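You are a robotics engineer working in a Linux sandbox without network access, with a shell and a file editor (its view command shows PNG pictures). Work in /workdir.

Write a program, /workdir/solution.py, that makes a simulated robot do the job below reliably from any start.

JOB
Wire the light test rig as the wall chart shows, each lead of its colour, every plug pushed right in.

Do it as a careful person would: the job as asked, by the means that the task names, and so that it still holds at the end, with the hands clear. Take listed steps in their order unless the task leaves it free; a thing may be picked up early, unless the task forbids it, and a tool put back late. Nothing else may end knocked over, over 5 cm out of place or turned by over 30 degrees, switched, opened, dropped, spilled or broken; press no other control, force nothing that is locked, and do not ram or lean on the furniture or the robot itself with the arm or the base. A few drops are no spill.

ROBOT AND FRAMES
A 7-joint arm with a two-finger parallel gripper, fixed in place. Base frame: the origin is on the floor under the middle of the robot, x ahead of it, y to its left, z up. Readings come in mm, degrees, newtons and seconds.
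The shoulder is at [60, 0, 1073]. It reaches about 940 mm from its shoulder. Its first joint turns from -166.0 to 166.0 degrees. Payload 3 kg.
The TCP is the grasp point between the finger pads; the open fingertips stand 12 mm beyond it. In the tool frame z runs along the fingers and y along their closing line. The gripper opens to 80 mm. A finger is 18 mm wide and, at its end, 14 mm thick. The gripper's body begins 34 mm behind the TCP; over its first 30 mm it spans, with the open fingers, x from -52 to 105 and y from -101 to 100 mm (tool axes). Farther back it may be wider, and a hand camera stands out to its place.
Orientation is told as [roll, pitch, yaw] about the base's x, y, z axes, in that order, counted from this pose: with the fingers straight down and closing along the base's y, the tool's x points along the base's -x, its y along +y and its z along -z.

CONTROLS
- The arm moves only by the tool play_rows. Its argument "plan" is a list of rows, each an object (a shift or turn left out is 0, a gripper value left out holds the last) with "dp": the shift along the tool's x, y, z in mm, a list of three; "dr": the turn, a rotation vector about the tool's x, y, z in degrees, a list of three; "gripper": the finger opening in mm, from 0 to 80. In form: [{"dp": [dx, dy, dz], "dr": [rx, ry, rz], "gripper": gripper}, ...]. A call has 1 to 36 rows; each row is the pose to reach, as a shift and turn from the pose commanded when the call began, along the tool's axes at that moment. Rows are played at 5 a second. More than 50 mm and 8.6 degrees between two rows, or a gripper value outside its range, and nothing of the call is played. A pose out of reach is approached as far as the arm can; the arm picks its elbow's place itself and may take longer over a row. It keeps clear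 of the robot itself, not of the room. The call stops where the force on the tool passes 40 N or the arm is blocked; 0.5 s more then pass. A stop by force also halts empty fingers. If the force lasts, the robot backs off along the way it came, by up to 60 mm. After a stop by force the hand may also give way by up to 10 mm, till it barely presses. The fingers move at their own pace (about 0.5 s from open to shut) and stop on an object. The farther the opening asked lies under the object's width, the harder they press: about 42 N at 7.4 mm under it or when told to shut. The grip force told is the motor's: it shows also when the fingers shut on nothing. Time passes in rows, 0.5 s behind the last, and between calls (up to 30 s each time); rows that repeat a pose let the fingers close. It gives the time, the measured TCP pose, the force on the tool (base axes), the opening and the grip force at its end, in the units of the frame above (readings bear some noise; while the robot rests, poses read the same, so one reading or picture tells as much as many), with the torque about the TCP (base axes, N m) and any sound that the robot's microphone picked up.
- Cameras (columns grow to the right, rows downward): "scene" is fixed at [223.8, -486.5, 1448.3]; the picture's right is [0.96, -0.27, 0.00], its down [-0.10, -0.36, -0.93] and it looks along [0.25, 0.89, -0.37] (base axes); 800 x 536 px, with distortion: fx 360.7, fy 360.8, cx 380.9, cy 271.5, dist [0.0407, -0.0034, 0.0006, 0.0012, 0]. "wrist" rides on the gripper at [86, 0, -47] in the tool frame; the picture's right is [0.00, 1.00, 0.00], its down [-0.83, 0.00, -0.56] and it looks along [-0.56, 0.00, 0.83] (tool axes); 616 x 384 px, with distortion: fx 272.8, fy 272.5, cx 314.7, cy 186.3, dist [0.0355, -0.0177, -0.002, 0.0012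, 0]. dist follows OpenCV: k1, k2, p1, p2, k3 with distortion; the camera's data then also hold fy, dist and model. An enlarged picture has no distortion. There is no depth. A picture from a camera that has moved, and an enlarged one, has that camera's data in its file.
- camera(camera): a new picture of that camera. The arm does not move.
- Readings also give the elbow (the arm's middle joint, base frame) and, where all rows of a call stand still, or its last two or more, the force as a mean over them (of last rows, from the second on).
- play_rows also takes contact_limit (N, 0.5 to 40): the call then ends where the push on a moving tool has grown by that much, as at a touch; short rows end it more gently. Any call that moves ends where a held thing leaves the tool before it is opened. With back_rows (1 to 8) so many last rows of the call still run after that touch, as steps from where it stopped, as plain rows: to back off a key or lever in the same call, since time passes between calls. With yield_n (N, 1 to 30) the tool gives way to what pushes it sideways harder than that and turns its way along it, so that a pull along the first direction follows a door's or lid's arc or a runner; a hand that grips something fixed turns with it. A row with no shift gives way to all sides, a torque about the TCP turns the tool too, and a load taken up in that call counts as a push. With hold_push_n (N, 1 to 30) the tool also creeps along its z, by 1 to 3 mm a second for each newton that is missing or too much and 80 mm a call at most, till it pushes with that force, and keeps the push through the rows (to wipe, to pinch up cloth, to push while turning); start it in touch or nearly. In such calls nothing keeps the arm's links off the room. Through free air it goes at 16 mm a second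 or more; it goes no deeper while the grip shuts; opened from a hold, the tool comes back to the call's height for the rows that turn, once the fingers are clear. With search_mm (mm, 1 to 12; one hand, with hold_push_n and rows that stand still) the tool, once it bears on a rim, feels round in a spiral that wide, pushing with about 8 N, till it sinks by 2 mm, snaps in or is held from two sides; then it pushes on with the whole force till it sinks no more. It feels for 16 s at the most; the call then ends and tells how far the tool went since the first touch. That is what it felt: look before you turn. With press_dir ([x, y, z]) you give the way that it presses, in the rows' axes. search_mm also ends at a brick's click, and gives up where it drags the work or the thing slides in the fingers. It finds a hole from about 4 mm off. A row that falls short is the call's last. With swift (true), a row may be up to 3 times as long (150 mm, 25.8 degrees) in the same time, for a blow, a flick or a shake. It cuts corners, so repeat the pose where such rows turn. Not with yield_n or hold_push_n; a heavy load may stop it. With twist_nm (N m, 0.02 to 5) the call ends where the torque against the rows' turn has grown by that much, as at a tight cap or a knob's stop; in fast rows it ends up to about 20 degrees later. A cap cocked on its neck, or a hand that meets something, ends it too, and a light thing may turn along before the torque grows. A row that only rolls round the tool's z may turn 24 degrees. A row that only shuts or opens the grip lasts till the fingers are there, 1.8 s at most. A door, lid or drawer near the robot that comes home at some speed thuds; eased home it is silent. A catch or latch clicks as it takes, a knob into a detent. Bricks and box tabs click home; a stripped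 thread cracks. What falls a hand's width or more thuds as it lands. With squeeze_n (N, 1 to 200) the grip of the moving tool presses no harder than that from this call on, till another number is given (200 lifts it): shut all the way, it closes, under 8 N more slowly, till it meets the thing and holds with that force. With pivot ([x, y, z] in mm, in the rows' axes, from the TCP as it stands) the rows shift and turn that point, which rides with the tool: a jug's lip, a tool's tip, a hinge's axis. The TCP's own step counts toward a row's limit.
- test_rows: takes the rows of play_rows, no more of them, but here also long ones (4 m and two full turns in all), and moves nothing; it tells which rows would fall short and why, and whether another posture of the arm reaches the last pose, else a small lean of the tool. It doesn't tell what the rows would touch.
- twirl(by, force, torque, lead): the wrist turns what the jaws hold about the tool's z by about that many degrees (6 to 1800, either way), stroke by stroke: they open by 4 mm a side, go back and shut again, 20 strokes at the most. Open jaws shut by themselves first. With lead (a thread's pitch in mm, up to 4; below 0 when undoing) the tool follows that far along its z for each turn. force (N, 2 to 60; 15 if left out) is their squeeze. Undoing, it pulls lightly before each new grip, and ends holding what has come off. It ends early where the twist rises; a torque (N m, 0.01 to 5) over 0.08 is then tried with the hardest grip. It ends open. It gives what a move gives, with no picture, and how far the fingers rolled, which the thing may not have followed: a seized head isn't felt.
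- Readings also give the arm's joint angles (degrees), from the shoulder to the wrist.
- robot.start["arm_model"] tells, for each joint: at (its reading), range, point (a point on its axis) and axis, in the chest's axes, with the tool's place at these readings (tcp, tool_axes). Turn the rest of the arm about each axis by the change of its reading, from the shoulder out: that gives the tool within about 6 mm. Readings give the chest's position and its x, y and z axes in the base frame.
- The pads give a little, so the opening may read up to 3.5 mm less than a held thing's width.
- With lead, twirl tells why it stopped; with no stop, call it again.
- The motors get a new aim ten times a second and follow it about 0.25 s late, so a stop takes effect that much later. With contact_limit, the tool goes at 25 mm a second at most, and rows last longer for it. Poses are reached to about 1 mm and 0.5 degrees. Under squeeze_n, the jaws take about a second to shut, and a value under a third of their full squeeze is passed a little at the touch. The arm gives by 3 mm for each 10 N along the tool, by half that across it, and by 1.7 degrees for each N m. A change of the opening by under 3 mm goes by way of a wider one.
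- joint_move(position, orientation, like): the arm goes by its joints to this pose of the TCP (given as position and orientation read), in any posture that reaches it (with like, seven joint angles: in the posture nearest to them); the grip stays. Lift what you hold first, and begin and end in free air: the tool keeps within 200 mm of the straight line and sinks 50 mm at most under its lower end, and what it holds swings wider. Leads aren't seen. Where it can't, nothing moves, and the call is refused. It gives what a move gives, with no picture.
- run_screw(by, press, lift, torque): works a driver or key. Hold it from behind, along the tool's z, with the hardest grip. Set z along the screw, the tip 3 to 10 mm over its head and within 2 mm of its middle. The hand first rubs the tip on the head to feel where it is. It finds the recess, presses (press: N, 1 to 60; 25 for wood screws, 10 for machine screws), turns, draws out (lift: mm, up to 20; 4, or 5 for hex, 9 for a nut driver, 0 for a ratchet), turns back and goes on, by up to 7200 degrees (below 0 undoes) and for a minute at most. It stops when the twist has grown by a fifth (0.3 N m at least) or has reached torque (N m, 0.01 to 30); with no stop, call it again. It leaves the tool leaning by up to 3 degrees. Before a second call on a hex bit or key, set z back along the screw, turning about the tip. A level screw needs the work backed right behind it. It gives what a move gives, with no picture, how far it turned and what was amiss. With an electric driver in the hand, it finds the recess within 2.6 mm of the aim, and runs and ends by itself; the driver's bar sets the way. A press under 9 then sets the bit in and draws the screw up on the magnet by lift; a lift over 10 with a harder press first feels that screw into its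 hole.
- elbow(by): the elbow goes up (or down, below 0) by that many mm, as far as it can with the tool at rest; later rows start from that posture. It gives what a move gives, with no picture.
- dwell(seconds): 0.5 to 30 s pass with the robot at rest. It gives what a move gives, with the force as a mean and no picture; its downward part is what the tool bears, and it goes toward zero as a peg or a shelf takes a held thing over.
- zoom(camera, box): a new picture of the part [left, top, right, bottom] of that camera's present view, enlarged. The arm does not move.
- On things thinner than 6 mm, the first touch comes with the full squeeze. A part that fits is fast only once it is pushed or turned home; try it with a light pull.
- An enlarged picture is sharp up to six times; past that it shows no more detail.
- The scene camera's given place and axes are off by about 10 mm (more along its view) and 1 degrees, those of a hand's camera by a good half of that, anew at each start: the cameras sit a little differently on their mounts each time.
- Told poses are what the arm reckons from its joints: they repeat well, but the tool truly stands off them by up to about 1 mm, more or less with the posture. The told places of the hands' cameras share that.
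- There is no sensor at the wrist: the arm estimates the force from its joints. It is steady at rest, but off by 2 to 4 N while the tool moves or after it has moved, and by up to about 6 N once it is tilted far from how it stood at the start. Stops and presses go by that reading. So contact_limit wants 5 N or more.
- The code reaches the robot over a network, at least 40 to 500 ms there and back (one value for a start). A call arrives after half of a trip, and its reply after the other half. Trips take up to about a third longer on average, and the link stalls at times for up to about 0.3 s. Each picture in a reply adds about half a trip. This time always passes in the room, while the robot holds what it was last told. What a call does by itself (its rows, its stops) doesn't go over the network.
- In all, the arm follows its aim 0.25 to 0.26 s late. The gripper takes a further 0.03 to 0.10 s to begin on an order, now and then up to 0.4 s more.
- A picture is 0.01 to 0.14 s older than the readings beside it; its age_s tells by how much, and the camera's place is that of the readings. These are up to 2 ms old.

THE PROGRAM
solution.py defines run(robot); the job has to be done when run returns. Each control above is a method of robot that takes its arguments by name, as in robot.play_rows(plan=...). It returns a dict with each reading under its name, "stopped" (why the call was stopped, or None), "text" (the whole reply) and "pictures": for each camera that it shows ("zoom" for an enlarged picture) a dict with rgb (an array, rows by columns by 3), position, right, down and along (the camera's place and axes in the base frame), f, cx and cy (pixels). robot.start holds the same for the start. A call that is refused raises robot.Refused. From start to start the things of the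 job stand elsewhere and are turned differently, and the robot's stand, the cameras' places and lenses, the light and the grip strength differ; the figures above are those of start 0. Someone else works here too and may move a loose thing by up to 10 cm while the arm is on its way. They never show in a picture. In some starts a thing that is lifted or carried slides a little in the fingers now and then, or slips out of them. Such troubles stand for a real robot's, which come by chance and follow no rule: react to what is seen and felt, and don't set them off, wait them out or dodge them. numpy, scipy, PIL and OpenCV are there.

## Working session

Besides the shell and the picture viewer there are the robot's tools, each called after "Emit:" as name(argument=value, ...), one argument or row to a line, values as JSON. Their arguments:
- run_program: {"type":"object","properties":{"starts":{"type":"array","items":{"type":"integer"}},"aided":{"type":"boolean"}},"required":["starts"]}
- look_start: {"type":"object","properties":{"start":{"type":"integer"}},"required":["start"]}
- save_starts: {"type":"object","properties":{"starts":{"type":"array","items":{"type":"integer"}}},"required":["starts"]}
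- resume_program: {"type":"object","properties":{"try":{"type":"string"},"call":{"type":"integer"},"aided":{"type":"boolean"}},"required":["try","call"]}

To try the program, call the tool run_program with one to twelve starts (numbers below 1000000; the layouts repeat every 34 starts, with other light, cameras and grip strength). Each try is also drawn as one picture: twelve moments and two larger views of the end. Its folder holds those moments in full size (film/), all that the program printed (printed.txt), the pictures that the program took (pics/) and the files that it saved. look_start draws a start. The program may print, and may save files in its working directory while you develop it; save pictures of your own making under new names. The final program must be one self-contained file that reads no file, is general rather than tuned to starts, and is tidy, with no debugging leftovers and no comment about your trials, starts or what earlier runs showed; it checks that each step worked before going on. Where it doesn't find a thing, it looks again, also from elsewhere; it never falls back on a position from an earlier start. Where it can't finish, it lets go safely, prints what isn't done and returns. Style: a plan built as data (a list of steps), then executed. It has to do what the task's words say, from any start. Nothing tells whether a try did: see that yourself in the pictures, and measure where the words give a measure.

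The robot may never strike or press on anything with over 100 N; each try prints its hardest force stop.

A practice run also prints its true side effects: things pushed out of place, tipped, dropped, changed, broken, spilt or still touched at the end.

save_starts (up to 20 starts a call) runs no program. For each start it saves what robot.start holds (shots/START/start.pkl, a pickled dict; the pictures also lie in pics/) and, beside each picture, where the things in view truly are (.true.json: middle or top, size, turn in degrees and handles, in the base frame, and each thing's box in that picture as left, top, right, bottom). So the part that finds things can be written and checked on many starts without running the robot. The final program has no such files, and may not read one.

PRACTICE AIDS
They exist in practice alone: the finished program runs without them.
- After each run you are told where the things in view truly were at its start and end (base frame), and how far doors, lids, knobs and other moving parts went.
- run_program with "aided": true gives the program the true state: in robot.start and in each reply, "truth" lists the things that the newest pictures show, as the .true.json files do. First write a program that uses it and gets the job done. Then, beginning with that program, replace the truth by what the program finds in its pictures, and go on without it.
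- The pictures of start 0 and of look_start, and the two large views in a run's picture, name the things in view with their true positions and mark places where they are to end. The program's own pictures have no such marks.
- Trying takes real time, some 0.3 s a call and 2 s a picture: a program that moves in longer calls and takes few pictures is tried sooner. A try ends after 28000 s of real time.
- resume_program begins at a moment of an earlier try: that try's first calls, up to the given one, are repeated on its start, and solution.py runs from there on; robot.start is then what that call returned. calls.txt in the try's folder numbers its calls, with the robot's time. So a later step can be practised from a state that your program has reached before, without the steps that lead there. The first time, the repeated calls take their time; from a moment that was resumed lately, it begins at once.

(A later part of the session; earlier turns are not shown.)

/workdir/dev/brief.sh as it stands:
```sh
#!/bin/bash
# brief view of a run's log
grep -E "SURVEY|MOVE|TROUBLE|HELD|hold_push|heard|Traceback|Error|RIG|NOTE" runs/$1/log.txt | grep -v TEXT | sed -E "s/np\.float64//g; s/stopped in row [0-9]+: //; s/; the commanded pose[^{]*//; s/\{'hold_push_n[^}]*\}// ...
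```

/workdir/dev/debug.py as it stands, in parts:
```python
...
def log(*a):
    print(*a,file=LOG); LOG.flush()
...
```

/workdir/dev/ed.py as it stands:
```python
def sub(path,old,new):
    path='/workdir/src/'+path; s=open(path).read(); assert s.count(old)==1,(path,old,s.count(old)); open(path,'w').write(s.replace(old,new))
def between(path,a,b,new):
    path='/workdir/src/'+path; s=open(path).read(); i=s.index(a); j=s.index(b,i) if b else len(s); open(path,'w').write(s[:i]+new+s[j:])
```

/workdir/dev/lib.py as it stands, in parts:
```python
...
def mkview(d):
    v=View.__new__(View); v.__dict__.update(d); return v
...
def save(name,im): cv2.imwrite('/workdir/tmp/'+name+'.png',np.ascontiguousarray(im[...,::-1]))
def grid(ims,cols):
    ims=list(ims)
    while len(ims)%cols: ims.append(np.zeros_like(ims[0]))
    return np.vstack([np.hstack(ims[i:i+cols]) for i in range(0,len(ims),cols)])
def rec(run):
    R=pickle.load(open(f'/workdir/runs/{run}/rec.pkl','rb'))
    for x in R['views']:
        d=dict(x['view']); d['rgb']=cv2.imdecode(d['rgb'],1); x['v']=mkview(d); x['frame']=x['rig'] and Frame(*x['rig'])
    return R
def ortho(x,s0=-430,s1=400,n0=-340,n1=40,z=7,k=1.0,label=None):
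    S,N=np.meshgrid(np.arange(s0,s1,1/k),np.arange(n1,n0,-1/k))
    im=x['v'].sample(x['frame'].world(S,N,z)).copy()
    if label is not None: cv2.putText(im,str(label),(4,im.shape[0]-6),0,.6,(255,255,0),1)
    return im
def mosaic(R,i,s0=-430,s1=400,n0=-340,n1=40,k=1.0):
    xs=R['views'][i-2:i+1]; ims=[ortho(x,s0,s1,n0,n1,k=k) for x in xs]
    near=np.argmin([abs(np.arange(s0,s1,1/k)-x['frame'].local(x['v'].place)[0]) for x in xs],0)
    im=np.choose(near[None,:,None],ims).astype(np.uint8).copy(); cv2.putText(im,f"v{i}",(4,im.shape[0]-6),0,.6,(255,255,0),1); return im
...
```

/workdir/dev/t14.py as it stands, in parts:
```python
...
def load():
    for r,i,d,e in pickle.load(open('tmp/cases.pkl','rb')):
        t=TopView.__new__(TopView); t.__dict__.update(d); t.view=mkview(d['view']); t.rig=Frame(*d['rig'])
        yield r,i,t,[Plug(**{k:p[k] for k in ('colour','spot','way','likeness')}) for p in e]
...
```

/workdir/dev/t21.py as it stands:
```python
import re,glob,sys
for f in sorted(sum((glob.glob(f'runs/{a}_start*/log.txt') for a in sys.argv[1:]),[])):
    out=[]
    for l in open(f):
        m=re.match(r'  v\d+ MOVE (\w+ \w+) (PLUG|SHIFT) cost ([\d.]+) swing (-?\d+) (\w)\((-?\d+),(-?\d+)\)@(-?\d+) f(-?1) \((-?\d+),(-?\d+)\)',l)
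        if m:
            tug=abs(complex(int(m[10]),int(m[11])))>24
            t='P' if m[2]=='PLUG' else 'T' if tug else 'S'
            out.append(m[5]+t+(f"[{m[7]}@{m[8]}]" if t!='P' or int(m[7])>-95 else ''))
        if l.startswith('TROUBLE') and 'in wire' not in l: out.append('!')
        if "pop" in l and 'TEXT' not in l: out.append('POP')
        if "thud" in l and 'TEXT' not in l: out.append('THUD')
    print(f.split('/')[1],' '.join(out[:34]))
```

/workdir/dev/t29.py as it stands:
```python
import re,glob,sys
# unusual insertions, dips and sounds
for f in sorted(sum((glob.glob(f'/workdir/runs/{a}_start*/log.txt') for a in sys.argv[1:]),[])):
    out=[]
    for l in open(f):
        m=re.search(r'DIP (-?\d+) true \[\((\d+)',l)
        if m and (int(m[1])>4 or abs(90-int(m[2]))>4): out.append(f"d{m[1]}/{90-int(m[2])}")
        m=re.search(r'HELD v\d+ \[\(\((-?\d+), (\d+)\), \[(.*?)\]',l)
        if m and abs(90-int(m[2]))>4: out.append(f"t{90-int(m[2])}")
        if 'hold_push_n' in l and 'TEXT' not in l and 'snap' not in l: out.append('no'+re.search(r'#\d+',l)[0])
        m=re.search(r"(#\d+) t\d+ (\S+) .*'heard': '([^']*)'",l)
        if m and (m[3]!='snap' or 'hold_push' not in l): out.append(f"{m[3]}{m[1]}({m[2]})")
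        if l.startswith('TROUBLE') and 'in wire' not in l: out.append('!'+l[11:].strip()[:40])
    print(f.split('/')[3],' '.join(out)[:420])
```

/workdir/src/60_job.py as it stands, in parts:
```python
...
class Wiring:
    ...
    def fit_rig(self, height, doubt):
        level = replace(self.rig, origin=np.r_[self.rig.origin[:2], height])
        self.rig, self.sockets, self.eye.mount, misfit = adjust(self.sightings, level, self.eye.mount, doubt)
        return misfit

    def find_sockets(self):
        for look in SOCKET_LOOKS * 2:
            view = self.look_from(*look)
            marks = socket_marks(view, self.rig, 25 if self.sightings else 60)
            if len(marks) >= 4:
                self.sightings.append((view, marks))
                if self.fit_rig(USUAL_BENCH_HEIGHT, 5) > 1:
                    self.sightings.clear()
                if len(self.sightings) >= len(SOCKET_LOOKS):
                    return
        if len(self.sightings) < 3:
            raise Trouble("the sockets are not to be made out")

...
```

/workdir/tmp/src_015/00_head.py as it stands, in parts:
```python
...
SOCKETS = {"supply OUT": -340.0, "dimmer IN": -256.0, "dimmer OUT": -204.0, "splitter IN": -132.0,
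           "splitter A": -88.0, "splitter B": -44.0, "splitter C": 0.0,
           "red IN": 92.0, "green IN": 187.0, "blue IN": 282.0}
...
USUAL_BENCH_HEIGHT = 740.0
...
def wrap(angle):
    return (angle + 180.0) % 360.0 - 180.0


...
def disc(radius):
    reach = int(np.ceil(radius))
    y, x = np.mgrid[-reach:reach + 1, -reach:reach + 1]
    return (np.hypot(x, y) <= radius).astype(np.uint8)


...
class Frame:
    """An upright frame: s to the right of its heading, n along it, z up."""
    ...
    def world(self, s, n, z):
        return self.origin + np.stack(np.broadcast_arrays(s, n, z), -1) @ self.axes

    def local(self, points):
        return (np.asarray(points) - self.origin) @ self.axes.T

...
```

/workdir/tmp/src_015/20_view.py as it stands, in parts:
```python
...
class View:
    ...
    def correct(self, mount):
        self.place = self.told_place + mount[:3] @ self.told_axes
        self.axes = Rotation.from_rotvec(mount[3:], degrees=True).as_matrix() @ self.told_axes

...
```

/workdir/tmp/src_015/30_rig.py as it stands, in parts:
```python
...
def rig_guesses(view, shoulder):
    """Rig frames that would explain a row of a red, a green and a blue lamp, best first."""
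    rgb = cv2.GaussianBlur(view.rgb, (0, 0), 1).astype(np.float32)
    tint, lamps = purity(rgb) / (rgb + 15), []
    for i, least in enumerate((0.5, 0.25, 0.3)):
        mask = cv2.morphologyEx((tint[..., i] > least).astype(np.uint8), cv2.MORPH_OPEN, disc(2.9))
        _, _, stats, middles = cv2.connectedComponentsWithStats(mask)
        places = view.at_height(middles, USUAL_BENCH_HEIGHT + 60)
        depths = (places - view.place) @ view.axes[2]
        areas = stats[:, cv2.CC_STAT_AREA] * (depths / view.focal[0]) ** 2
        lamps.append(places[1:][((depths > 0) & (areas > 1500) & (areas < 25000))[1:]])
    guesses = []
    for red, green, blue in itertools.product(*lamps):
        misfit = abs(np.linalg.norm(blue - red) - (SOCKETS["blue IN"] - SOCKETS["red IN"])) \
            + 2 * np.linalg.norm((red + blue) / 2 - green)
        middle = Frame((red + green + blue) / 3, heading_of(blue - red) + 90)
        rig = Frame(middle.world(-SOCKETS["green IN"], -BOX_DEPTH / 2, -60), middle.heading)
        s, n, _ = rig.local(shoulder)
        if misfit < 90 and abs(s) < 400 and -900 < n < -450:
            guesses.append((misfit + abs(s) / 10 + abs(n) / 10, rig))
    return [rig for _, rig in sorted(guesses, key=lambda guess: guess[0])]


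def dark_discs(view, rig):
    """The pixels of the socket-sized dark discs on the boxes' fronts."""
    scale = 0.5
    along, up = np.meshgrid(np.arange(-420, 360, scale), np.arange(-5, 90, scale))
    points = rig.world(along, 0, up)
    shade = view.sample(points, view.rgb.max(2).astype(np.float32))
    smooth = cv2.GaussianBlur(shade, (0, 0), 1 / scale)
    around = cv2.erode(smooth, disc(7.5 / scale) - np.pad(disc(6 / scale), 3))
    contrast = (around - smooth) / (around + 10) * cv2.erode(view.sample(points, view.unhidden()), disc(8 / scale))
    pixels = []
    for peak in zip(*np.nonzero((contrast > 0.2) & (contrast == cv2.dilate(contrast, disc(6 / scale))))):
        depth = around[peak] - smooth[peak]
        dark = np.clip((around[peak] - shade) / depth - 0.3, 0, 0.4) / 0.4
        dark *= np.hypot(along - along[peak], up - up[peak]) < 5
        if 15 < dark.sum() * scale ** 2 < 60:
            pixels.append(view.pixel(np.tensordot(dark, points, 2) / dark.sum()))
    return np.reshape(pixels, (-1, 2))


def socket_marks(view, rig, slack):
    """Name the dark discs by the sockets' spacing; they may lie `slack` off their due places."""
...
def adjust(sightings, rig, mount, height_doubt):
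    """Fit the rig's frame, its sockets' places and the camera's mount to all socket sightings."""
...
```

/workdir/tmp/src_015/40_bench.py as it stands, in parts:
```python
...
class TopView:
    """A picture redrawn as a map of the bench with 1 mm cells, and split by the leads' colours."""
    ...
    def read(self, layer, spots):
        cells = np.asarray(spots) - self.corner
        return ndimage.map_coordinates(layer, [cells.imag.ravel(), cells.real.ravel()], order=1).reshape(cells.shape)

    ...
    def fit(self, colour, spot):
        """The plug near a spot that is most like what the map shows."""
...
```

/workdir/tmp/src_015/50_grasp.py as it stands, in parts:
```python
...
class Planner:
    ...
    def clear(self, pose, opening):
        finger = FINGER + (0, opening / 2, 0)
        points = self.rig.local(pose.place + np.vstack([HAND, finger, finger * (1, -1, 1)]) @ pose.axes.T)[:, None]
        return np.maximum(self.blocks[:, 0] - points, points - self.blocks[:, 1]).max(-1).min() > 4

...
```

View /workdir/tmp/a.png

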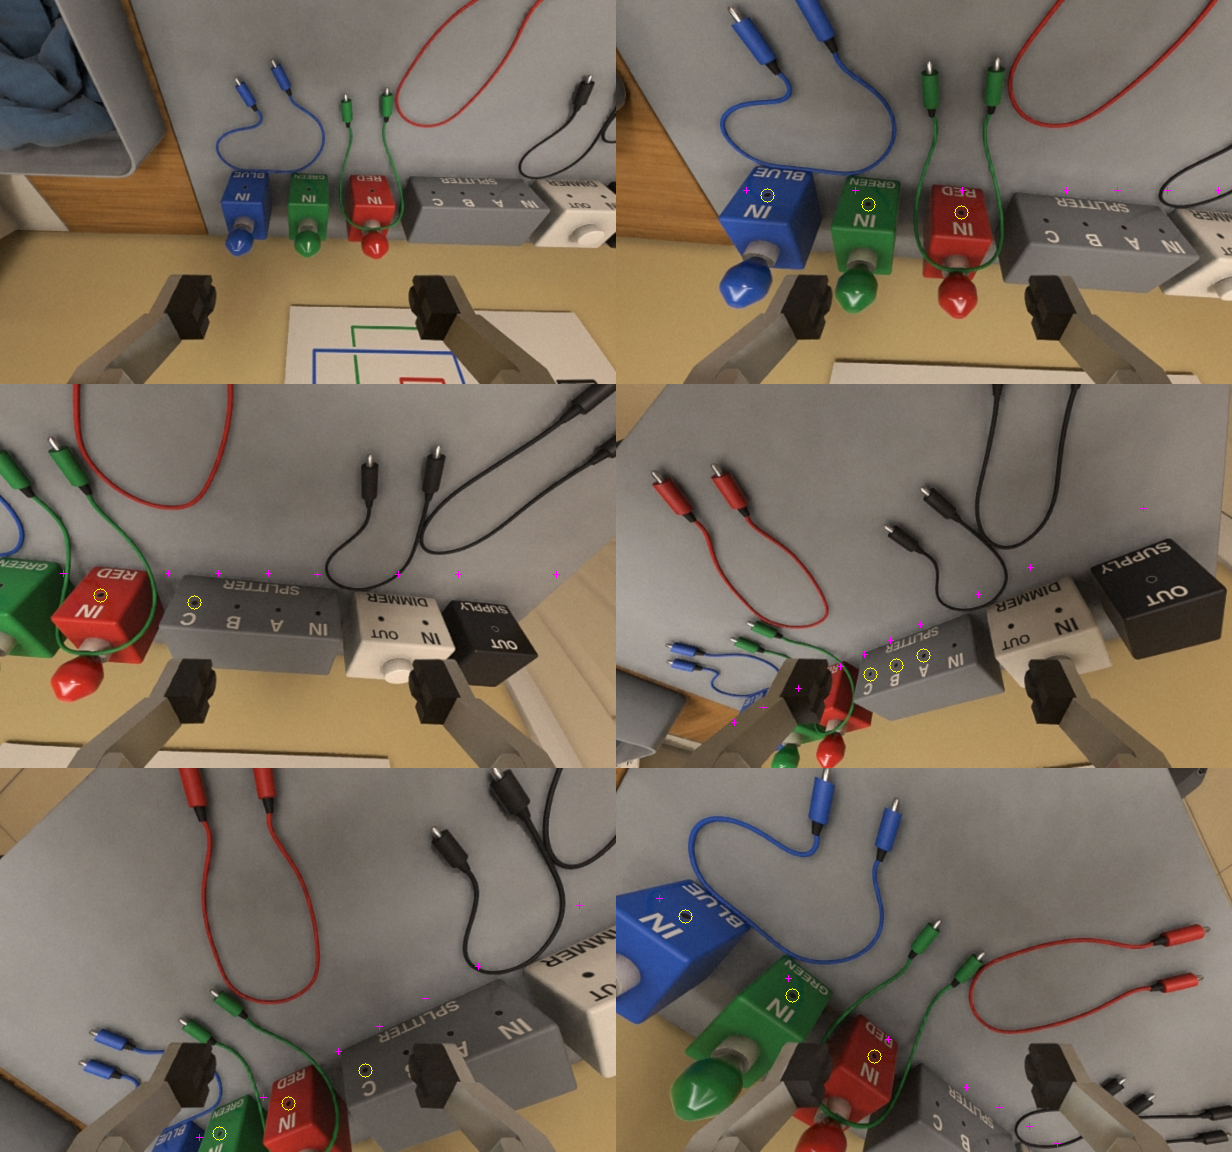

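```bash
cd /workdir && python - <<'E'
exec(open('dev/ed.py').read())
sub('30_rig.py','''        _, _, stats, middles = cv2.connectedComponentsWithStats(mask)
''','''        _, _, stats, middles = cv2.connectedComponentsWithStats(cv2.morphologyEx(mask, cv2.MORPH_CLOSE, disc(2.9)))
''')
sub('30_rig.py','''def dark_discs(view, rig):
''','''def frames_about(rig):
    """Frames that differ from a guessed one by as much as such a guess may be off; the nearest come first."""
    for turn, shift in itertools.product((0, -6, 6, -12, 12), (0, -20, 20)):
        lamps = Frame(rig.world(SOCKETS["green IN"], shift, 0), rig.heading + turn)
        yield Frame(lamps.world(-SOCKETS["green IN"], 0, 0), lamps.heading)


def dark_discs(view, rig):
''')
sub('60_job.py','''            marks = socket_marks(view, self.rig, 25 if self.sightings else 60)
            if len(marks) >= 4:
                self.sightings.append((view, marks))
                if self.fit_rig(USUAL_BENCH_HEIGHT, 5) > 1:
                    self.sightings.clear()
''','''            frames, slack, least = ([self.rig], 25, 4) if self.sightings else (frames_about(self.rig), 60, 5)
            marks = max((socket_marks(view, frame, slack) for frame in frames), key=len)
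            if len(marks) >= least:
                self.sightings.append((view, marks))
                if self.fit_rig(USUAL_BENCH_HEIGHT, 5) > 1:
                    self.sightings.clear()
''')
E
cat > dev/t36.py <<'E'
exec(open('/workdir/dev/lib.py').read())
import re,time
rng=np.random.default_rng(1); sh=np.array([60,0,1073.])
for run in sorted(os.listdir('runs')):
    if not re.match(sys.argv[1],run) or not os.path.exists(f'runs/{run}/rec.pkl'): continue
    R=pickle.load(open(f'runs/{run}/rec.pkl','rb')); V=[]
    for x in R['views'][:3]:
        d=dict(x['view']); d['rgb']=cv2.imdecode(d['rgb'],1); V.append((x['stack'][-1],mkview(d)))
    final=Frame(*R['rig']) if run!='027_start134' else Frame(np.array([530.5,500.8,740]),45)
    first=[v for s,v in V if s=='find_rig'][-1]; view=[v for s,v in V if s=='find_sockets'][0]
    g=rig_guesses(first,sh)[0]; out=[]
    err=(round(wrap(g.heading-final.heading),1),final.local(g.world(187,0,0))[:2].round()-(187,0))
    for k in range(2):
        lamps=Frame(g.world(187+k*rng.uniform(-20,20),k*rng.uniform(-20,20),0),g.heading+k*rng.uniform(-10,10)); rig=Frame(lamps.world(-187,0,0),lamps.heading)
        view.correct(np.zeros(6)); t=time.time()
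        marks=max((socket_marks(view,f,60) for f in frames_about(rig)),key=len); t=time.time()-t
        f,_,m,mis=adjust([(view,marks)],rig,np.zeros(6),5)
        out.append((len(marks),round(float(np.linalg.norm(f.origin-final.origin))),round(mis,2)))
    print(run[4:],*err,out,end=' | ')
print(t)
E
python dev/t36.py '0(15|18|27)_'
```

```text
start22 0.1 [  0. -21.] [(7, 6, 0.02), (7, 6, 0.02)] | start23 0.5 [  5. -10.] [(7, 7, 0.03), (7, 7, 0.02)] | start28 0.0 [-3. -3.] [(6, 3, 0.04), (6, 3, 0.04)] | start30 -0.4 [-7.  5.] [(7, 7, 0.03), (7, 7, 0.02)] | start32 8.7 [  9. -17.] [(7, 3, 0.04), (7, 3, 0.04)] | start35 0.0 [  1. -22.] [(7, 3, 0.02), (7, 3, 0.02)] | start4 0.5 [0. 2.] [(7, 8, 0.02), (7, 8, 0.02)] | start7 -0.2 [-6. -6.] [(7, 11, 0.03), (7, 12, 0.03)] | start105 -0.9 [-4.  1.] [(7, 4, 0.04), (6, 4, 0.01)] | start113 -0.1 [-2. -6.] [(6, 9, 0.03), (6, 9, 0.03)] | start114 0.8 [-3. -7.] [(7, 6, 0.03), (7, 6, 0.03)] | start115 0.6 [ -2. -17.] [(7, 3, 0.01), (7, 3, 0.02)] | start116 -0.0 [-1. -7.] [(7, 3, 0.02), (7, 3, 0.02)] | start117 2.1 [ -3. -18.] [(7, 10, 0.04), (7, 10, 0.04)] | start118 -0.3 [-8. -7.] [(7, 7, 0.02), (7, 7, 0.02)] | start119 -0.3 [-2. -3.] [(7, 9, 0.02), (7, 9, 0.02)] | start120 0.2 [6. 1.] [(7, 14, 0.02), (7, 14, 0.02)] | start121 -1.0 [-10.  -0.] [(6, 8, 0.08), (6, 8, 0.08)] | start122 0.2 [ 7. -2.] [(7, 5, 0.03), (7, 5, 0.03)] | start123 0.9 [  2. -20.] [(7, 4, 0.02), (7, 4, 0.02)] | start124 0.4 [ 7. -7.] [(6, 5, 0.02), (6, 5, 0.02)] | start125 -0.0 [ 4. -7.] [(7, 3, 0.02), (7, 3, 0.01)] | start126 -0.7 [ 0. -2.] [(7, 8, 0.03), (7, 8, 0.03)] | start127 0.2 [ 4. -3.] [(7, 5, 0.05), (7, 6, 0.05)] | start128 -0.8 [ -1. -21.] [(7, 11, 0.04), (7, 11, 0.05)] | start129 -0.6 [  9. -12.] [(6, 9, 0.02), (6, 9, 0.02)] | start130 -1.5 [ 3. -7.]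 [(6, 7, 0.03), (6, 7, 0.03)] | start131 -0.0 [  1. -21.] [(7, 5, 0.02), (7, 5, 0.02)] | start132 0.3 [ -9. -10.] [(7, 9, 0.03), (7, 9, 0.03)] | start133 0.5 [6. 3.] [(7, 3, 0.04), (7, 3, 0.03)] | start134 7.9 [  9. -18.] [(8, 13, 0.03), (8, 13, 0.03)] | start135 -0.4 [  2. -15.] [(7, 3, 0.04), (7, 3, 0.04)] | 1.2373085021972656
```

```bash
cd /workdir && python dev/t21.py 027; python dev/t29.py 027; dev/brief.sh 027_start132 210 | sed -n 1,44p | sed -E 's/ [rgb]\(-?[0-9]+,-?[0-9]+\)@-?[0-9]+:[0-9.]+//g'
```

```text
027_start124 rP rS[-149@169] rP kP kP kS[-154@140] kP kS[-85@-154] ! kS[-82@177] kP ! kP gP gP bP bP
027_start125 kP kP kP kP rP rP gP gP bS[-227@-137] bP bS[-185@-131] bP
027_start126 kP kS[-113@-157] kS[-125@-107] kP rP rP kP kP gP gP bS[-191@134] bP bP
027_start127 kP kP kP kP rP rP bS[-120@180] bS[-181@-148] bP bP[-82@29] gP gP
027_start128 gS[-132@-146] gP gP rS[-148@-143] rP rP kP kP kP kP bS[-263@-159] bP ! bP bS[-158@140] bS[-198@-151] bP
027_start129 kP kP rP rS[-144@142] rP kP kP gP gP bP bS[-164@141] bP
027_start130 kP kP kP kP rP rP gS[-175@-151] gP gP ! gS[-147@-82] POP THUD gP gP bS[-151@-172] bP bP
027_start131 kP kP kP kP gP gP rP rP bP bP
027_start132 kP ! ! ! ! ! ! kT[-153@-172] kP kP rP rP gS[-199@139] ! ! ! POP THUD gP gP bP bP kP rS[-85@-132] rP rP
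027_start133 kP kP kP kP rP rP gP gS[-157@-171] gP bP bP
027_start134 ! !
027_start135 kP kP kP kS[-223@147] kP rP rP gP gP bP bP
027_start124 !pick the fingers closed on nothing d0/57 t35 no#253 no#254 t28 no#260 no#261 t38 no#268 no#269 !insert the plug did not snap in
027_start125 t-6
027_start126 
027_start127 d12/10
027_start128 no#295 no#296 t-9 no#302 no#303 no#309 no#310 !insert the plug did not snap in no#340 no#341 t-17 no#347 no#348 t-6 no#354
027_start129 d2/5
027_start130 d28/0 !pick the fingers closed on nothing pop#252(lay_down/carry) thud#259(look_over_bench) d6/7
027_start131 
027_start132 !look_closer the plug no longer lies wher !look_closer the plug no longer lies wher !look_closer the plug no longer lies wher !look_closer the plug no longer lies wher !look_closer the plug no longer lies wher !look_closer the plug no longer lies wher t-5 !pick the hand did not get where it was s !carry the plug slipped in the fingers !lay_down the plug slipped in the fingers pop, pop, thud#251(look_over_bench)
027_start133 
027_start134 !find_sockets the sockets are not to be m !find_sockets the sockets are not to be m
027_start135 no#157
SURVEY v10 k(-309,-150)@176:1.45 k(-257,-152)@179:1.21 k(-194,-268)@-158:1.40 k(-146,-248)@-156:1.38 b(31
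SURVEY v13 k(-309,-149)@176:1.46 k(-257,-152)@178:1.19 k(-194,-267)@-157:1.39 k(-147,-247)@-157:1.39 b(31
RIG Frame(origin=array([529.78562546, 500.8604044 , 740.09300251]), heading=(44.935110501843454)) [-7.25  4.01  3.77 -0.05  0.15 -0.09]
NOTE order ['dimmer IN', 'splitter IN', 'red IN', 'green IN', 'blue IN']
MOVE dimmer IN PLUG cost 0.00 swing -176 k(-309,-149)@176 f1 (-6,0) a0 k0 g6 l0.7 d0.0
  v15 MOVE dimmer IN PLUG cost 0.00 swing -177 k(-309,-150)@177 f1 (-6,0) a0 k0 g6 l0.7 d0
   HELD v16 [((0, 90), [-0.8, 5.9, -6.9])]
   #46 t100 insert/push_in play10  at -255.4,-19.6,49.4 w12.8 f[-0. -9.  0.]  sank{'went': [4.0, 3.4, 0.2], 'heard': 'snap'}
SURVEY v19 k(-256,-152)@-173:1.32 k(-195,-267)@-158:1.39 k(-147,-247)@-157:1.37 | I
MOVE supply OUT PLUG cost 0.89 swing -187 k(-256,-152)@-173 f1 (-6,0) a-8 k10 g6 l0.7 d0.0
TROUBLE in look_closer the plug no longer lies where it was seen
SURVEY v23 k(-255,-152)@-172:1.36 k(-195,-267)@-158:1.39 k(-147,-246)@-157:1.43 | I
MOVE supply OUT PLUG cost 2.51 swing -188 k(-255,-152)@-172 f1 (-6,0) a0 k10 g6 l4.7 d0.0
TROUBLE in look_closer the plug no longer lies where it was seen
SURVEY v27 k(-255,-153)@-172:1.31 k(-195,-267)@-158:1.40 k(-147,-247)@-157:1.40 | I
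MOVE supply OUT SHIFT cost 4.58 swing -188 k(-255,-153)@-172 f1 (0,0) a0 k0 g4.5 l0.7 d0.0
TROUBLE in look_closer the plug no longer lies where it was seen
SURVEY v31 k(-255,-152)@-172:1.33 k(-195,-267)@-158:1.39 k(-147,-246)@-158:1.40 | I
MOVE supply OUT SHIFT cost 6.74 swing -188 k(-255,-152)@-172 f1 (0,0) a0 k0 g4.5 l4.7 d0.0
TROUBLE in look_closer the plug no longer lies where it was seen
SURVEY v35 k(-255,-153)@-172:1.31 k(-194,-267)@-157:1.39 k(-147,-246)@-157:1.43 | I
MOVE supply OUT SHIFT cost 7.69 swing -188 k(-255,-153)@-172 f-1 (-63,19) a0.0 k25 g4.0 l0.7 d0.0
TROUBLE in look_closer the plug no longer lies where it was seen
SURVEY v39 k(-255,-153)@-172:1.31 k(-195,-267)@-158:1.39 k(-147,-247)@-157:1.41 | I
MOVE supply OUT SHIFT cost 8.52 swing -188 k(-255,-153)@-172 f1 (7,0) a0 k0 g4.5 l4.7 d0.0
TROUBLE in look_closer the plug no longer lies where it was seen
SURVEY v43 k(-255,-153)@-172:1.33 k(-195,-268)@-158:1.39 k(-147,-246)@-158:1.40 | I
MOVE supply OUT SHIFT cost 9.69 swing -188 k(-255,-153)@-172 f-1 (-68,27) a0.0 k50 g4.0 l0.7 d0.0
  v44 MOVE supply OUT SHIFT cost 9.77 swing -188 k(-255,-153)@-172 f-1 (-68,27) a0.0 k50 g4.0 l0.7 d0.0
SURVEY v47 k(-290,-150)@178:1.45 k(-194,-268)@-158:1.40 k(-147,-247)@-157:1.40 | IN
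TROUBLE in wire its plugs are not both in their sockets
MOVE splitter IN PLUG cost 0.00 swing -202 k(-194,-268)@-158 f1 (-6,0) a0 k0 g6 l0.7 d0.0
  v49 MOVE splitter IN PLUG cost 0.00 swing -202 k(-194,-268)@-158 f1 (-6,0) a0 k0 g6 l0.7 d0
   HELD v50 [((0, 91), [-0.7, 5.0, -7.4])]
   #156 t335 insert/push_in play10  at -131.2,-18.1,50.1 w12.8 f[ 2. -9.  2.]  sank{'went': [5.1, 5.0, 0.6], 'heard': 'snap'}
SURVEY v53 k(-290,-150)@178:1.47 k(-138,-250)@148:1.41 | IN dimIN:1.1,1 splIN:1.1,1
MOVE dimmer OUT PLUG cost 0.00 swing -148 k(-138,-250)@148 f1 (-6,0) a0 k0 g6 l0.7 d0.0
  v55 MOVE dimmer OUT PLUG cost 0.00 swing -148 k(-137,-250)@148 f1 (-6,0) a0 k0 g6 l0.7 d0
   HELD v56 [((0, 90), [-0.5, 4.9, -8.1])]
   #180 t389 insert/push_in play10  at -203.6,-18.2,50.2 w12.8 f[ 0. -9.  2.]  sank{'went': [4.9, 5.0, 0.7], 'heard': 'snap'}
SURVEY v59 k(-289,-150)@177:1.46 | IN dimIN:1.0,2 dimUT:1.1,2 splIN:1.1,2 | TW 65 7
MOVE red IN PLUG cost 0.00 swing -146 r(-39,-170)@146 f1 (-6,0) a0 k0 g6 l0.7 d0.0
  v61 MOVE red IN PLUG cost 0.00 swing -145 r(-38,-170)@145 f1 (-6,0) a0 k0 g6 l0.7 d0
   HELD v62 [((-1, 95), [-0.3, 4.8, -7.9])]
```

```bash
cd /workdir && python - <<'E'
exec(open('dev/ed.py').read())
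sub('30_rig.py','cv2.connectedComponentsWithStats(cv2.morphologyEx(mask, cv2.MORPH_CLOSE, disc(2.9)))','cv2.connectedComponentsWithStats(mask)')
exec(open('/workdir/dev/lib.py').read())
R=rec('027_start132'); ims=[]
for i in (19-1,20,24,28,36,44):
    x=R['views'][i]; top=TopView(x['v'],x['frame']); p=top.fit('black',-255-152j); print(i,p)
    ims.append(ortho(x,-330,-170,-230,-70,k=2,label=i))
    S,N=np.meshgrid(np.arange(-330,-170,.5),np.arange(-70,-230,-.5)); ims.append(np.repeat((top.read(top.paint['black'],S+1j*N)*255).astype(np.uint8)[...,None],3,2))
save('a',grid(ims,4))
E
dev/brief.sh 027_start132 230 | sed -n 52,70p; grep -E "#2(3[3-9]|4[0-9]|5[01]) " runs/027_start132/log.txt | cut -c1-220
```

```text
18 Plug(colour='black', spot=np.complex128(-257.49127379678134-152.4999238475782j), way=np.complex128(0.017452406437283328-0.9998476951563913j), likeness=np.float64(1.1473342180252075), socket=None, dip=0.0)
20 Plug(colour='black', spot=np.complex128(-257.25-148.10288568297003j), way=np.complex128(-0.4999999999999998+0.8660254037844387j), likeness=np.float64(0.9210221767425537), socket=None, dip=0.0)
24 Plug(colour='black', spot=np.complex128(-257.25-148.10288568297003j), way=np.complex128(-0.4999999999999998+0.8660254037844387j), likeness=np.float64(0.8692780256271362), socket=None, dip=0.0)
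28 Plug(colour='black', spot=np.complex128(-257.25-148.10288568297003j), way=np.complex128(-0.4999999999999998+0.8660254037844387j), likeness=np.float64(0.8986595630645753), socket=None, dip=0.0)
36 Plug(colour='black', spot=np.complex128(-257.04749976667665-147.41887386759967j), way=np.complex128(-0.48480962024633684+0.8746197071393959j), likeness=np.float64(0.9124203443527221), socket=None, dip=0.0)
44 Plug(colour='black', spot=np.complex128(-255.37629983582167-152.50187019758945j), way=np.complex128(0.139173100960065-0.9902680687415706j), likeness=np.float64(1.3285794258117676), socket=None, dip=0.0)
MOVE green IN PLUG cost 0.84 swing -138 g(119,-199)@138 f1 (-6,0) a0 k0 g6 l4.7 d0.0
  v72 MOVE green IN SHIFT cost 11.10 swing -139 g(120,-199)@139 f-1 (14,0) a0 k30 g4.5 l4.7 d0.0
TROUBLE in pick the hand did not get where it was sent
TROUBLE in carry the plug slipped in the fingers
TROUBLE in lay_down the plug slipped in the fingers
   #251 t555 look_over_bench play18  at 220.2,-108.9,304.8 w79.8 f[-1.  1.  1.]   {'heard': 'pop, pop, thud'}
SURVEY v75 k(-290,-151)@177:1.46 g(118,-199)@155:1.46 g(159,-235)@147:1.47 r(178,-59)@-141:1.32 b(270,-244)@-160:1.43 r(290,-57)@-128:1.31 b(317,-228)@-159:1.42 | IN dimIN:1.0,2 dimUT:1.1,2 splIN:1.1,2 | TW 62 62 
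MOVE green IN PLUG cost 1.50 swing -155 g(118,-199)@155 f1 (-6,0) a0 k0 g6 l0.7 d0.0
  v77 MOVE green IN PLUG cost 1.50 swing -156 g(118,-199)@156 f1 (-6,0) a0 k0 g6 l0.7 d0
   HELD v78 [((0, 92), [0.0, 4.5, -7.6])]
   #269 t604 insert/push_in play10  at 187.0,-17.4,49.9 w12.8 f[ 0. -9.  0.]  sank{'went': [3.6, 3.9, 0.9], 'heard': 'snap'}
SURVEY v81 k(-289,-151)@178:1.44 g(162,-230)@155:1.48 r(240,-52)@-115:1.37 b(270,-245)@-160:1.44 r(295,-57)@-130:1.34 b(317,-228)@-158:1.44 | IN dimIN:1.0,2 dimUT:1.0,2 splIN:1.1,1 greIN:0.8,2 | TW 62 62 
MOVE splitter A PLUG cost 0.00 swing -155 g(162,-230)@155 f1 (-6,0) a0 k0 g6 l0.7 d0.0
  v83 MOVE splitter A PLUG cost 0.00 swing -156 g(162,-231)@156 f1 (-6,0) a0 k0 g6 l0.7 d0
   HELD v84 [((0, 91), [-0.7, 3.5, -7.3])]
   #293 t657 insert/push_in play10  at -87.5,-17.2,50.0 w12.8 f[  1. -10.   3.]  sank{'went': [4.9, 4.9, 0.6], 'heard': 'snap'}
SURVEY v87 k(-290,-151)@177:1.44 r(199,-120)@-161:1.36 b(276,-257)@-125:1.45 r(298,-87)@-138:1.34 b(322,-263)@-132:1.39 | IN dimIN:1.1,1 dimUT:1.1,1 splIN:1.1,2 spl A:1.1,2 greIN:0.9,2 | TW 62 62 
MOVE splitter B PLUG cost 0.60 swing 132 b(322,-263)@-132 f1 (-6,0) a-8 k10 g6 l0.7 d0.0
  v89 MOVE splitter B PLUG cost 0.60 swing 132 b(321,-263)@-132 f1 (-6,0) a-8 k10 g6 l0.7 d0
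   #233 t511 look_over_bench play9  at 219.8,-108.7,304.4 w79.8 f[-1. -0.  2.] q[ 56  30 -36  84   8  92 -26]  
   #234 t513 look_over_bench join0 {'position': [608.1, 268.5, 1044.5], 'orientation': [0.1, 22.1, 45.1], 'like': [26.0949080690838, 0.0, 0.0, 83.5, 0.0, 91.8, -18.967469471807973]} at 219.8,-108.8,304.6 w79.8 f[-1.  0. 
   #236 t516 look_over_bench play8  at -20.0,-109.9,304.9 w79.8 f[-2.  1.  1.] q[42 21  8 92 -1 90  5]  
   #238 t519 look_over_bench play8  at -258.6,-111.0,305.6 w79.8 f[-1.  1.  1.] q[57 33 16 75  1 93 26]  
   #240 t525 look_closer play22  at 77.5,-243.2,167.6 w79.8 f[ 0. -1. -0.] q[  32   -2    7  152  -11   24 -135]  
   #242 t532 pick play28  at 111.4,-209.6,41.0 w35.7 f[0. 0. 2.] q[ 35  24  -1 139   1  17   0]  
   #243 t536 pick play11 {'contact_limit': 7} at 111.1,-209.8,17.3 w35.7 f[-1. -0.  3.] q[ 35  28  -1 138   1  14   0]  
   #244 t537 pick play4  at 109.8,-209.2,19.4 w12.8 f[-2.  0.  4.] q[ 36  27  -1 138   1  15   0]  
   #245 t539 pick play9  at 116.1,-202.1,25.6 w2.6 f[-0. -2.  7.] q[ 34  27   0 137   1  16  -1] stopped in row 4: the force on the tool passed its limit at 40 N (the readings are from after the stop); the commanded pose
   #246 t544 recover/lay_down/carry play21  at 4.0,-159.9,113.7 w2.6 f[ 0. -0.  0.] q[ 57  18 -10 132   6  30 103]  
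   #247 t546 recover/let_go play4  at 3.9,-160.0,113.6 w23.5 f[-0. -0.  1.] q[ 57  18 -10 132   6  30 103]  
   #248 t547 recover/let_go/rise play3  at 4.2,-160.0,131.9 w23.5 f[0. 1. 1.] q[ 58  15 -10 132   5  33 104]  
   #249 t549 recover/let_go/rise play4  at 4.2,-160.0,131.8 w53.6 f[0. 2. 0.] q[ 58  15 -10 132   5  33 104]  
   #250 t551 recover/let_go/rise play4  at 4.1,-159.2,164.7 w53.9 f[-0.  1. -1.] q[ 58  11 -11 132   3  37 105]  
   #251 t555 look_over_bench play18  at 220.2,-108.9,304.8 w79.8 f[-1.  1.  1.] q[ 36  27 -10  83  -3  92 -18]  {'heard': 'pop, pop, thud'}
```

View /workdir/tmp/a.png

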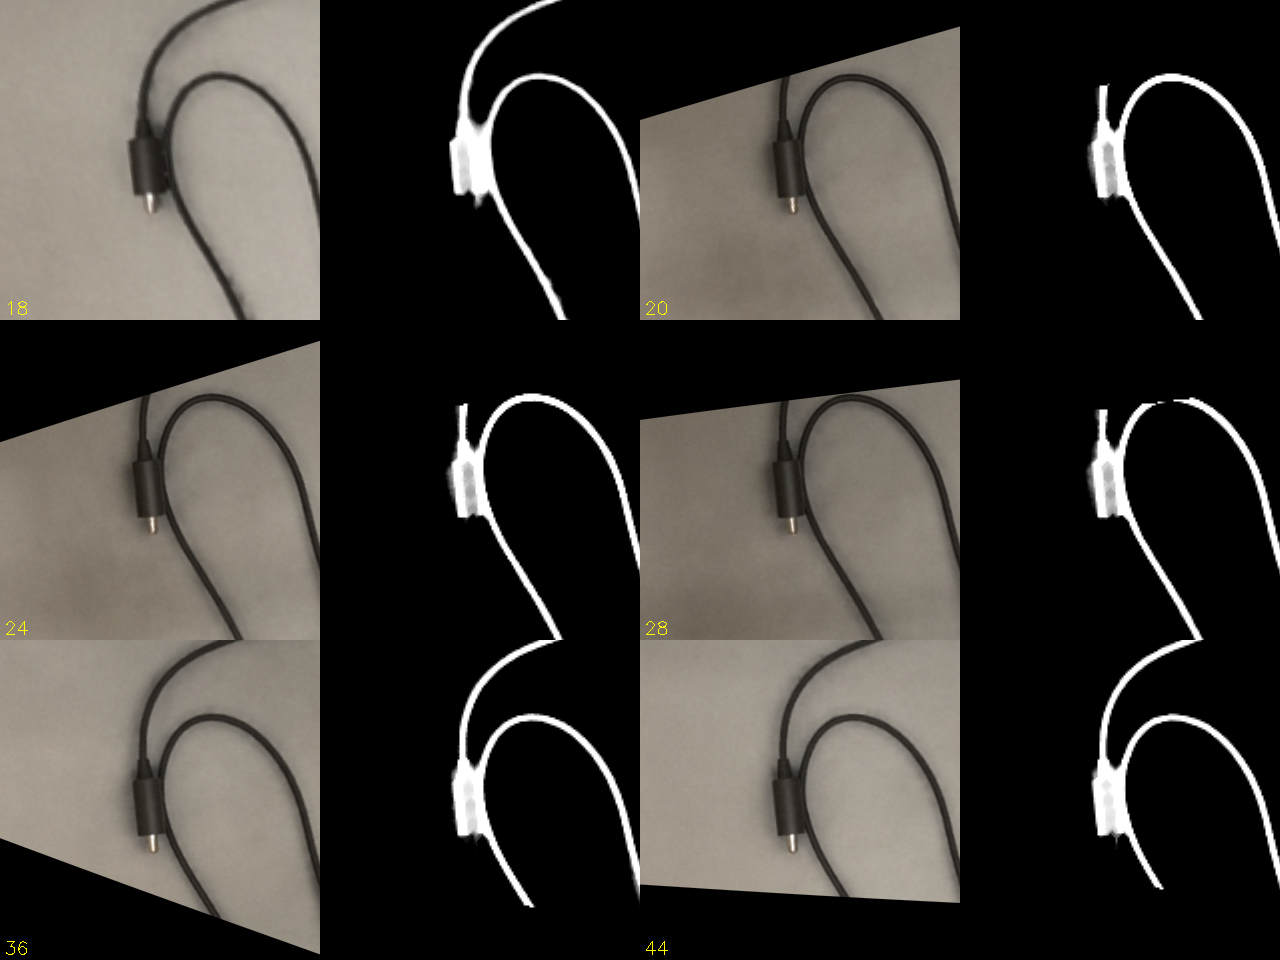

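```bash
cd /workdir && python - <<'E'
exec(open('/workdir/dev/lib.py').read())
R=rec('027_start132'); ims=[mosaic(R,71,-100,400,-340,20,1.4),ortho(R['views'][72],-100,400,-340,20,k=1.4,label=72),mosaic(R,75,-100,400,-340,20,1.4)]
R=rec('027_start130'); 
import re
L=open('runs/027_start130/log.txt').read()
print('\n'.join(l[:200] for l in L.split('\n') if re.search(r'#2(3[5-9]|4\d|5\d) |  v(6[5-9]|7\d) MOVE|DIP 28',l)))
save('a',grid(ims,2))
E
```

```text
   DIP 28 true [(90, 6.5)] base 135
   #235 t507 pick play4  at 180.3,-147.7,26.6 w2.7 f[ 0. -1.  0.] q[ 43  31 -15 128  30  30  32]  
   #236 t509 recover/let_go play4  at 180.3,-147.7,26.6 w23.6 f[ 0. -1. -0.] q[ 43  31 -15 128  30  30  32]  
   #237 t510 recover/let_go/rise play3  at 180.0,-147.4,44.4 w23.6 f[ 1. -0. -0.] q[ 44  28 -16 129  28  31  33]  
   #238 t512 recover/let_go/rise play4  at 180.0,-147.4,44.4 w53.6 f[ 1. -1.  0.] q[ 44  28 -16 129  28  31  33]  
   #239 t514 recover/let_go/rise play6  at 181.0,-147.7,165.2 w53.6 f[-0. -1.  0.] q[ 48  12 -22 130  15  44  43]  
   #240 t517 look_over_bench play13  at 254.9,-109.2,304.3 w79.4 f[1. 0. 1.] q[ 41  21 -20  94  -2  88 -24]  
   #242 t520 look_over_bench play9  at 14.4,-112.3,304.9 w79.4 f[ 0.  0. -0.] q[ 54  11  -9 105   1  86  -1]  
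   #244 t523 look_over_bench play8  at -225.3,-109.9,304.7 w79.4 f[1. 0. 1.] q[68 20 -1 93  8 88 20]  
   #246 t527 look_closer play15  at 240.9,-134.6,167.1 w79.4 f[ 1. -0. -0.] q[ 45  17 -26 123  19  48  41]  
  v65 MOVE splitter A SHIFT cost 4.88 swing 82 g(184,-147)@-82 f1 (0,0) a-14 k0 g4.5 l4.7 d0.0
   #248 t530 pick play9  at 184.6,-161.7,40.8 w50.5 f[0. 0. 1.] q[ 46  27 -17 134  22  21  47]  
   #249 t533 pick play11 {'contact_limit': 7} at 185.1,-161.2,16.9 w50.5 f[1. 0. 0.] q[ 44  31 -14 133  24  19  45]  
   #250 t535 pick play4  at 185.1,-160.5,17.4 w12.5 f[-0.  2.  2.] q[ 44  31 -15 133  24  19  46]  
   #251 t537 pick play9  at 156.0,-164.3,48.2 w12.5 f[ 1.  3. -1.] q[ 50  25 -18 137  21  21  51]  
   #252 t540 lay_down/carry play11  at 77.0,-194.5,115.1 w12.5 f[ 0.  0. -0.] q[ 56   8 -17 148   6  25  34]  {'heard': 'pop'}
   #253 t542 lay_down play6  at 77.3,-193.2,34.9 w12.5 f[ 0. -0.  0.] q[ 53  22 -12 145  18  14  25]  
   #254 t544 lay_down play8 {'contact_limit': 7} at 76.7,-192.8,17.4 w12.5 f[0. 0. 2.] q[ 51  25  -9 144  20  12  23] stopped in row 8: the force on the tool changed by as much as was asked; the comma
   #255 t546 lay_down/let_go play4  at 76.7,-192.8,17.4 w23.6 f[1. 0. 1.] q[ 51  25  -9 144  20  12  23]  
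   #256 t548 lay_down/let_go/rise play3  at 77.3,-192.8,35.3 w23.6 f[ 0. -0.  0.] q[ 53  22 -12 145  18  14  25]  
   #257 t549 lay_down/let_go/rise play4  at 77.3,-192.7,35.2 w53.6 f[-0. -0.  0.] q[ 53  22 -12 145  18  14  25]  
   #258 t551 lay_down/let_go/rise play6  at 75.7,-192.8,164.6 w53.6 f[-0. -1.  0.] q[ 59   0 -21 147   0  33  38]  
   #259 t554 look_over_bench play10  at 219.5,-110.7,305.7 w79.8 f[ 1. -0.  1.] q[ 50  18 -27  97   0  87 -22]  {'heard': 'thud'}
  v70 MOVE green IN PLUG cost 2.30 swing -89 g(125,-146)@89 f1 (-6,0) a0 k0 g6 l4.7 d6
  v76 MOVE splitter A PLUG cost 0.00 swing -108 g(231,-154)@108 f1 (-6,0) a0 k0 g6 l0.7 d0
```

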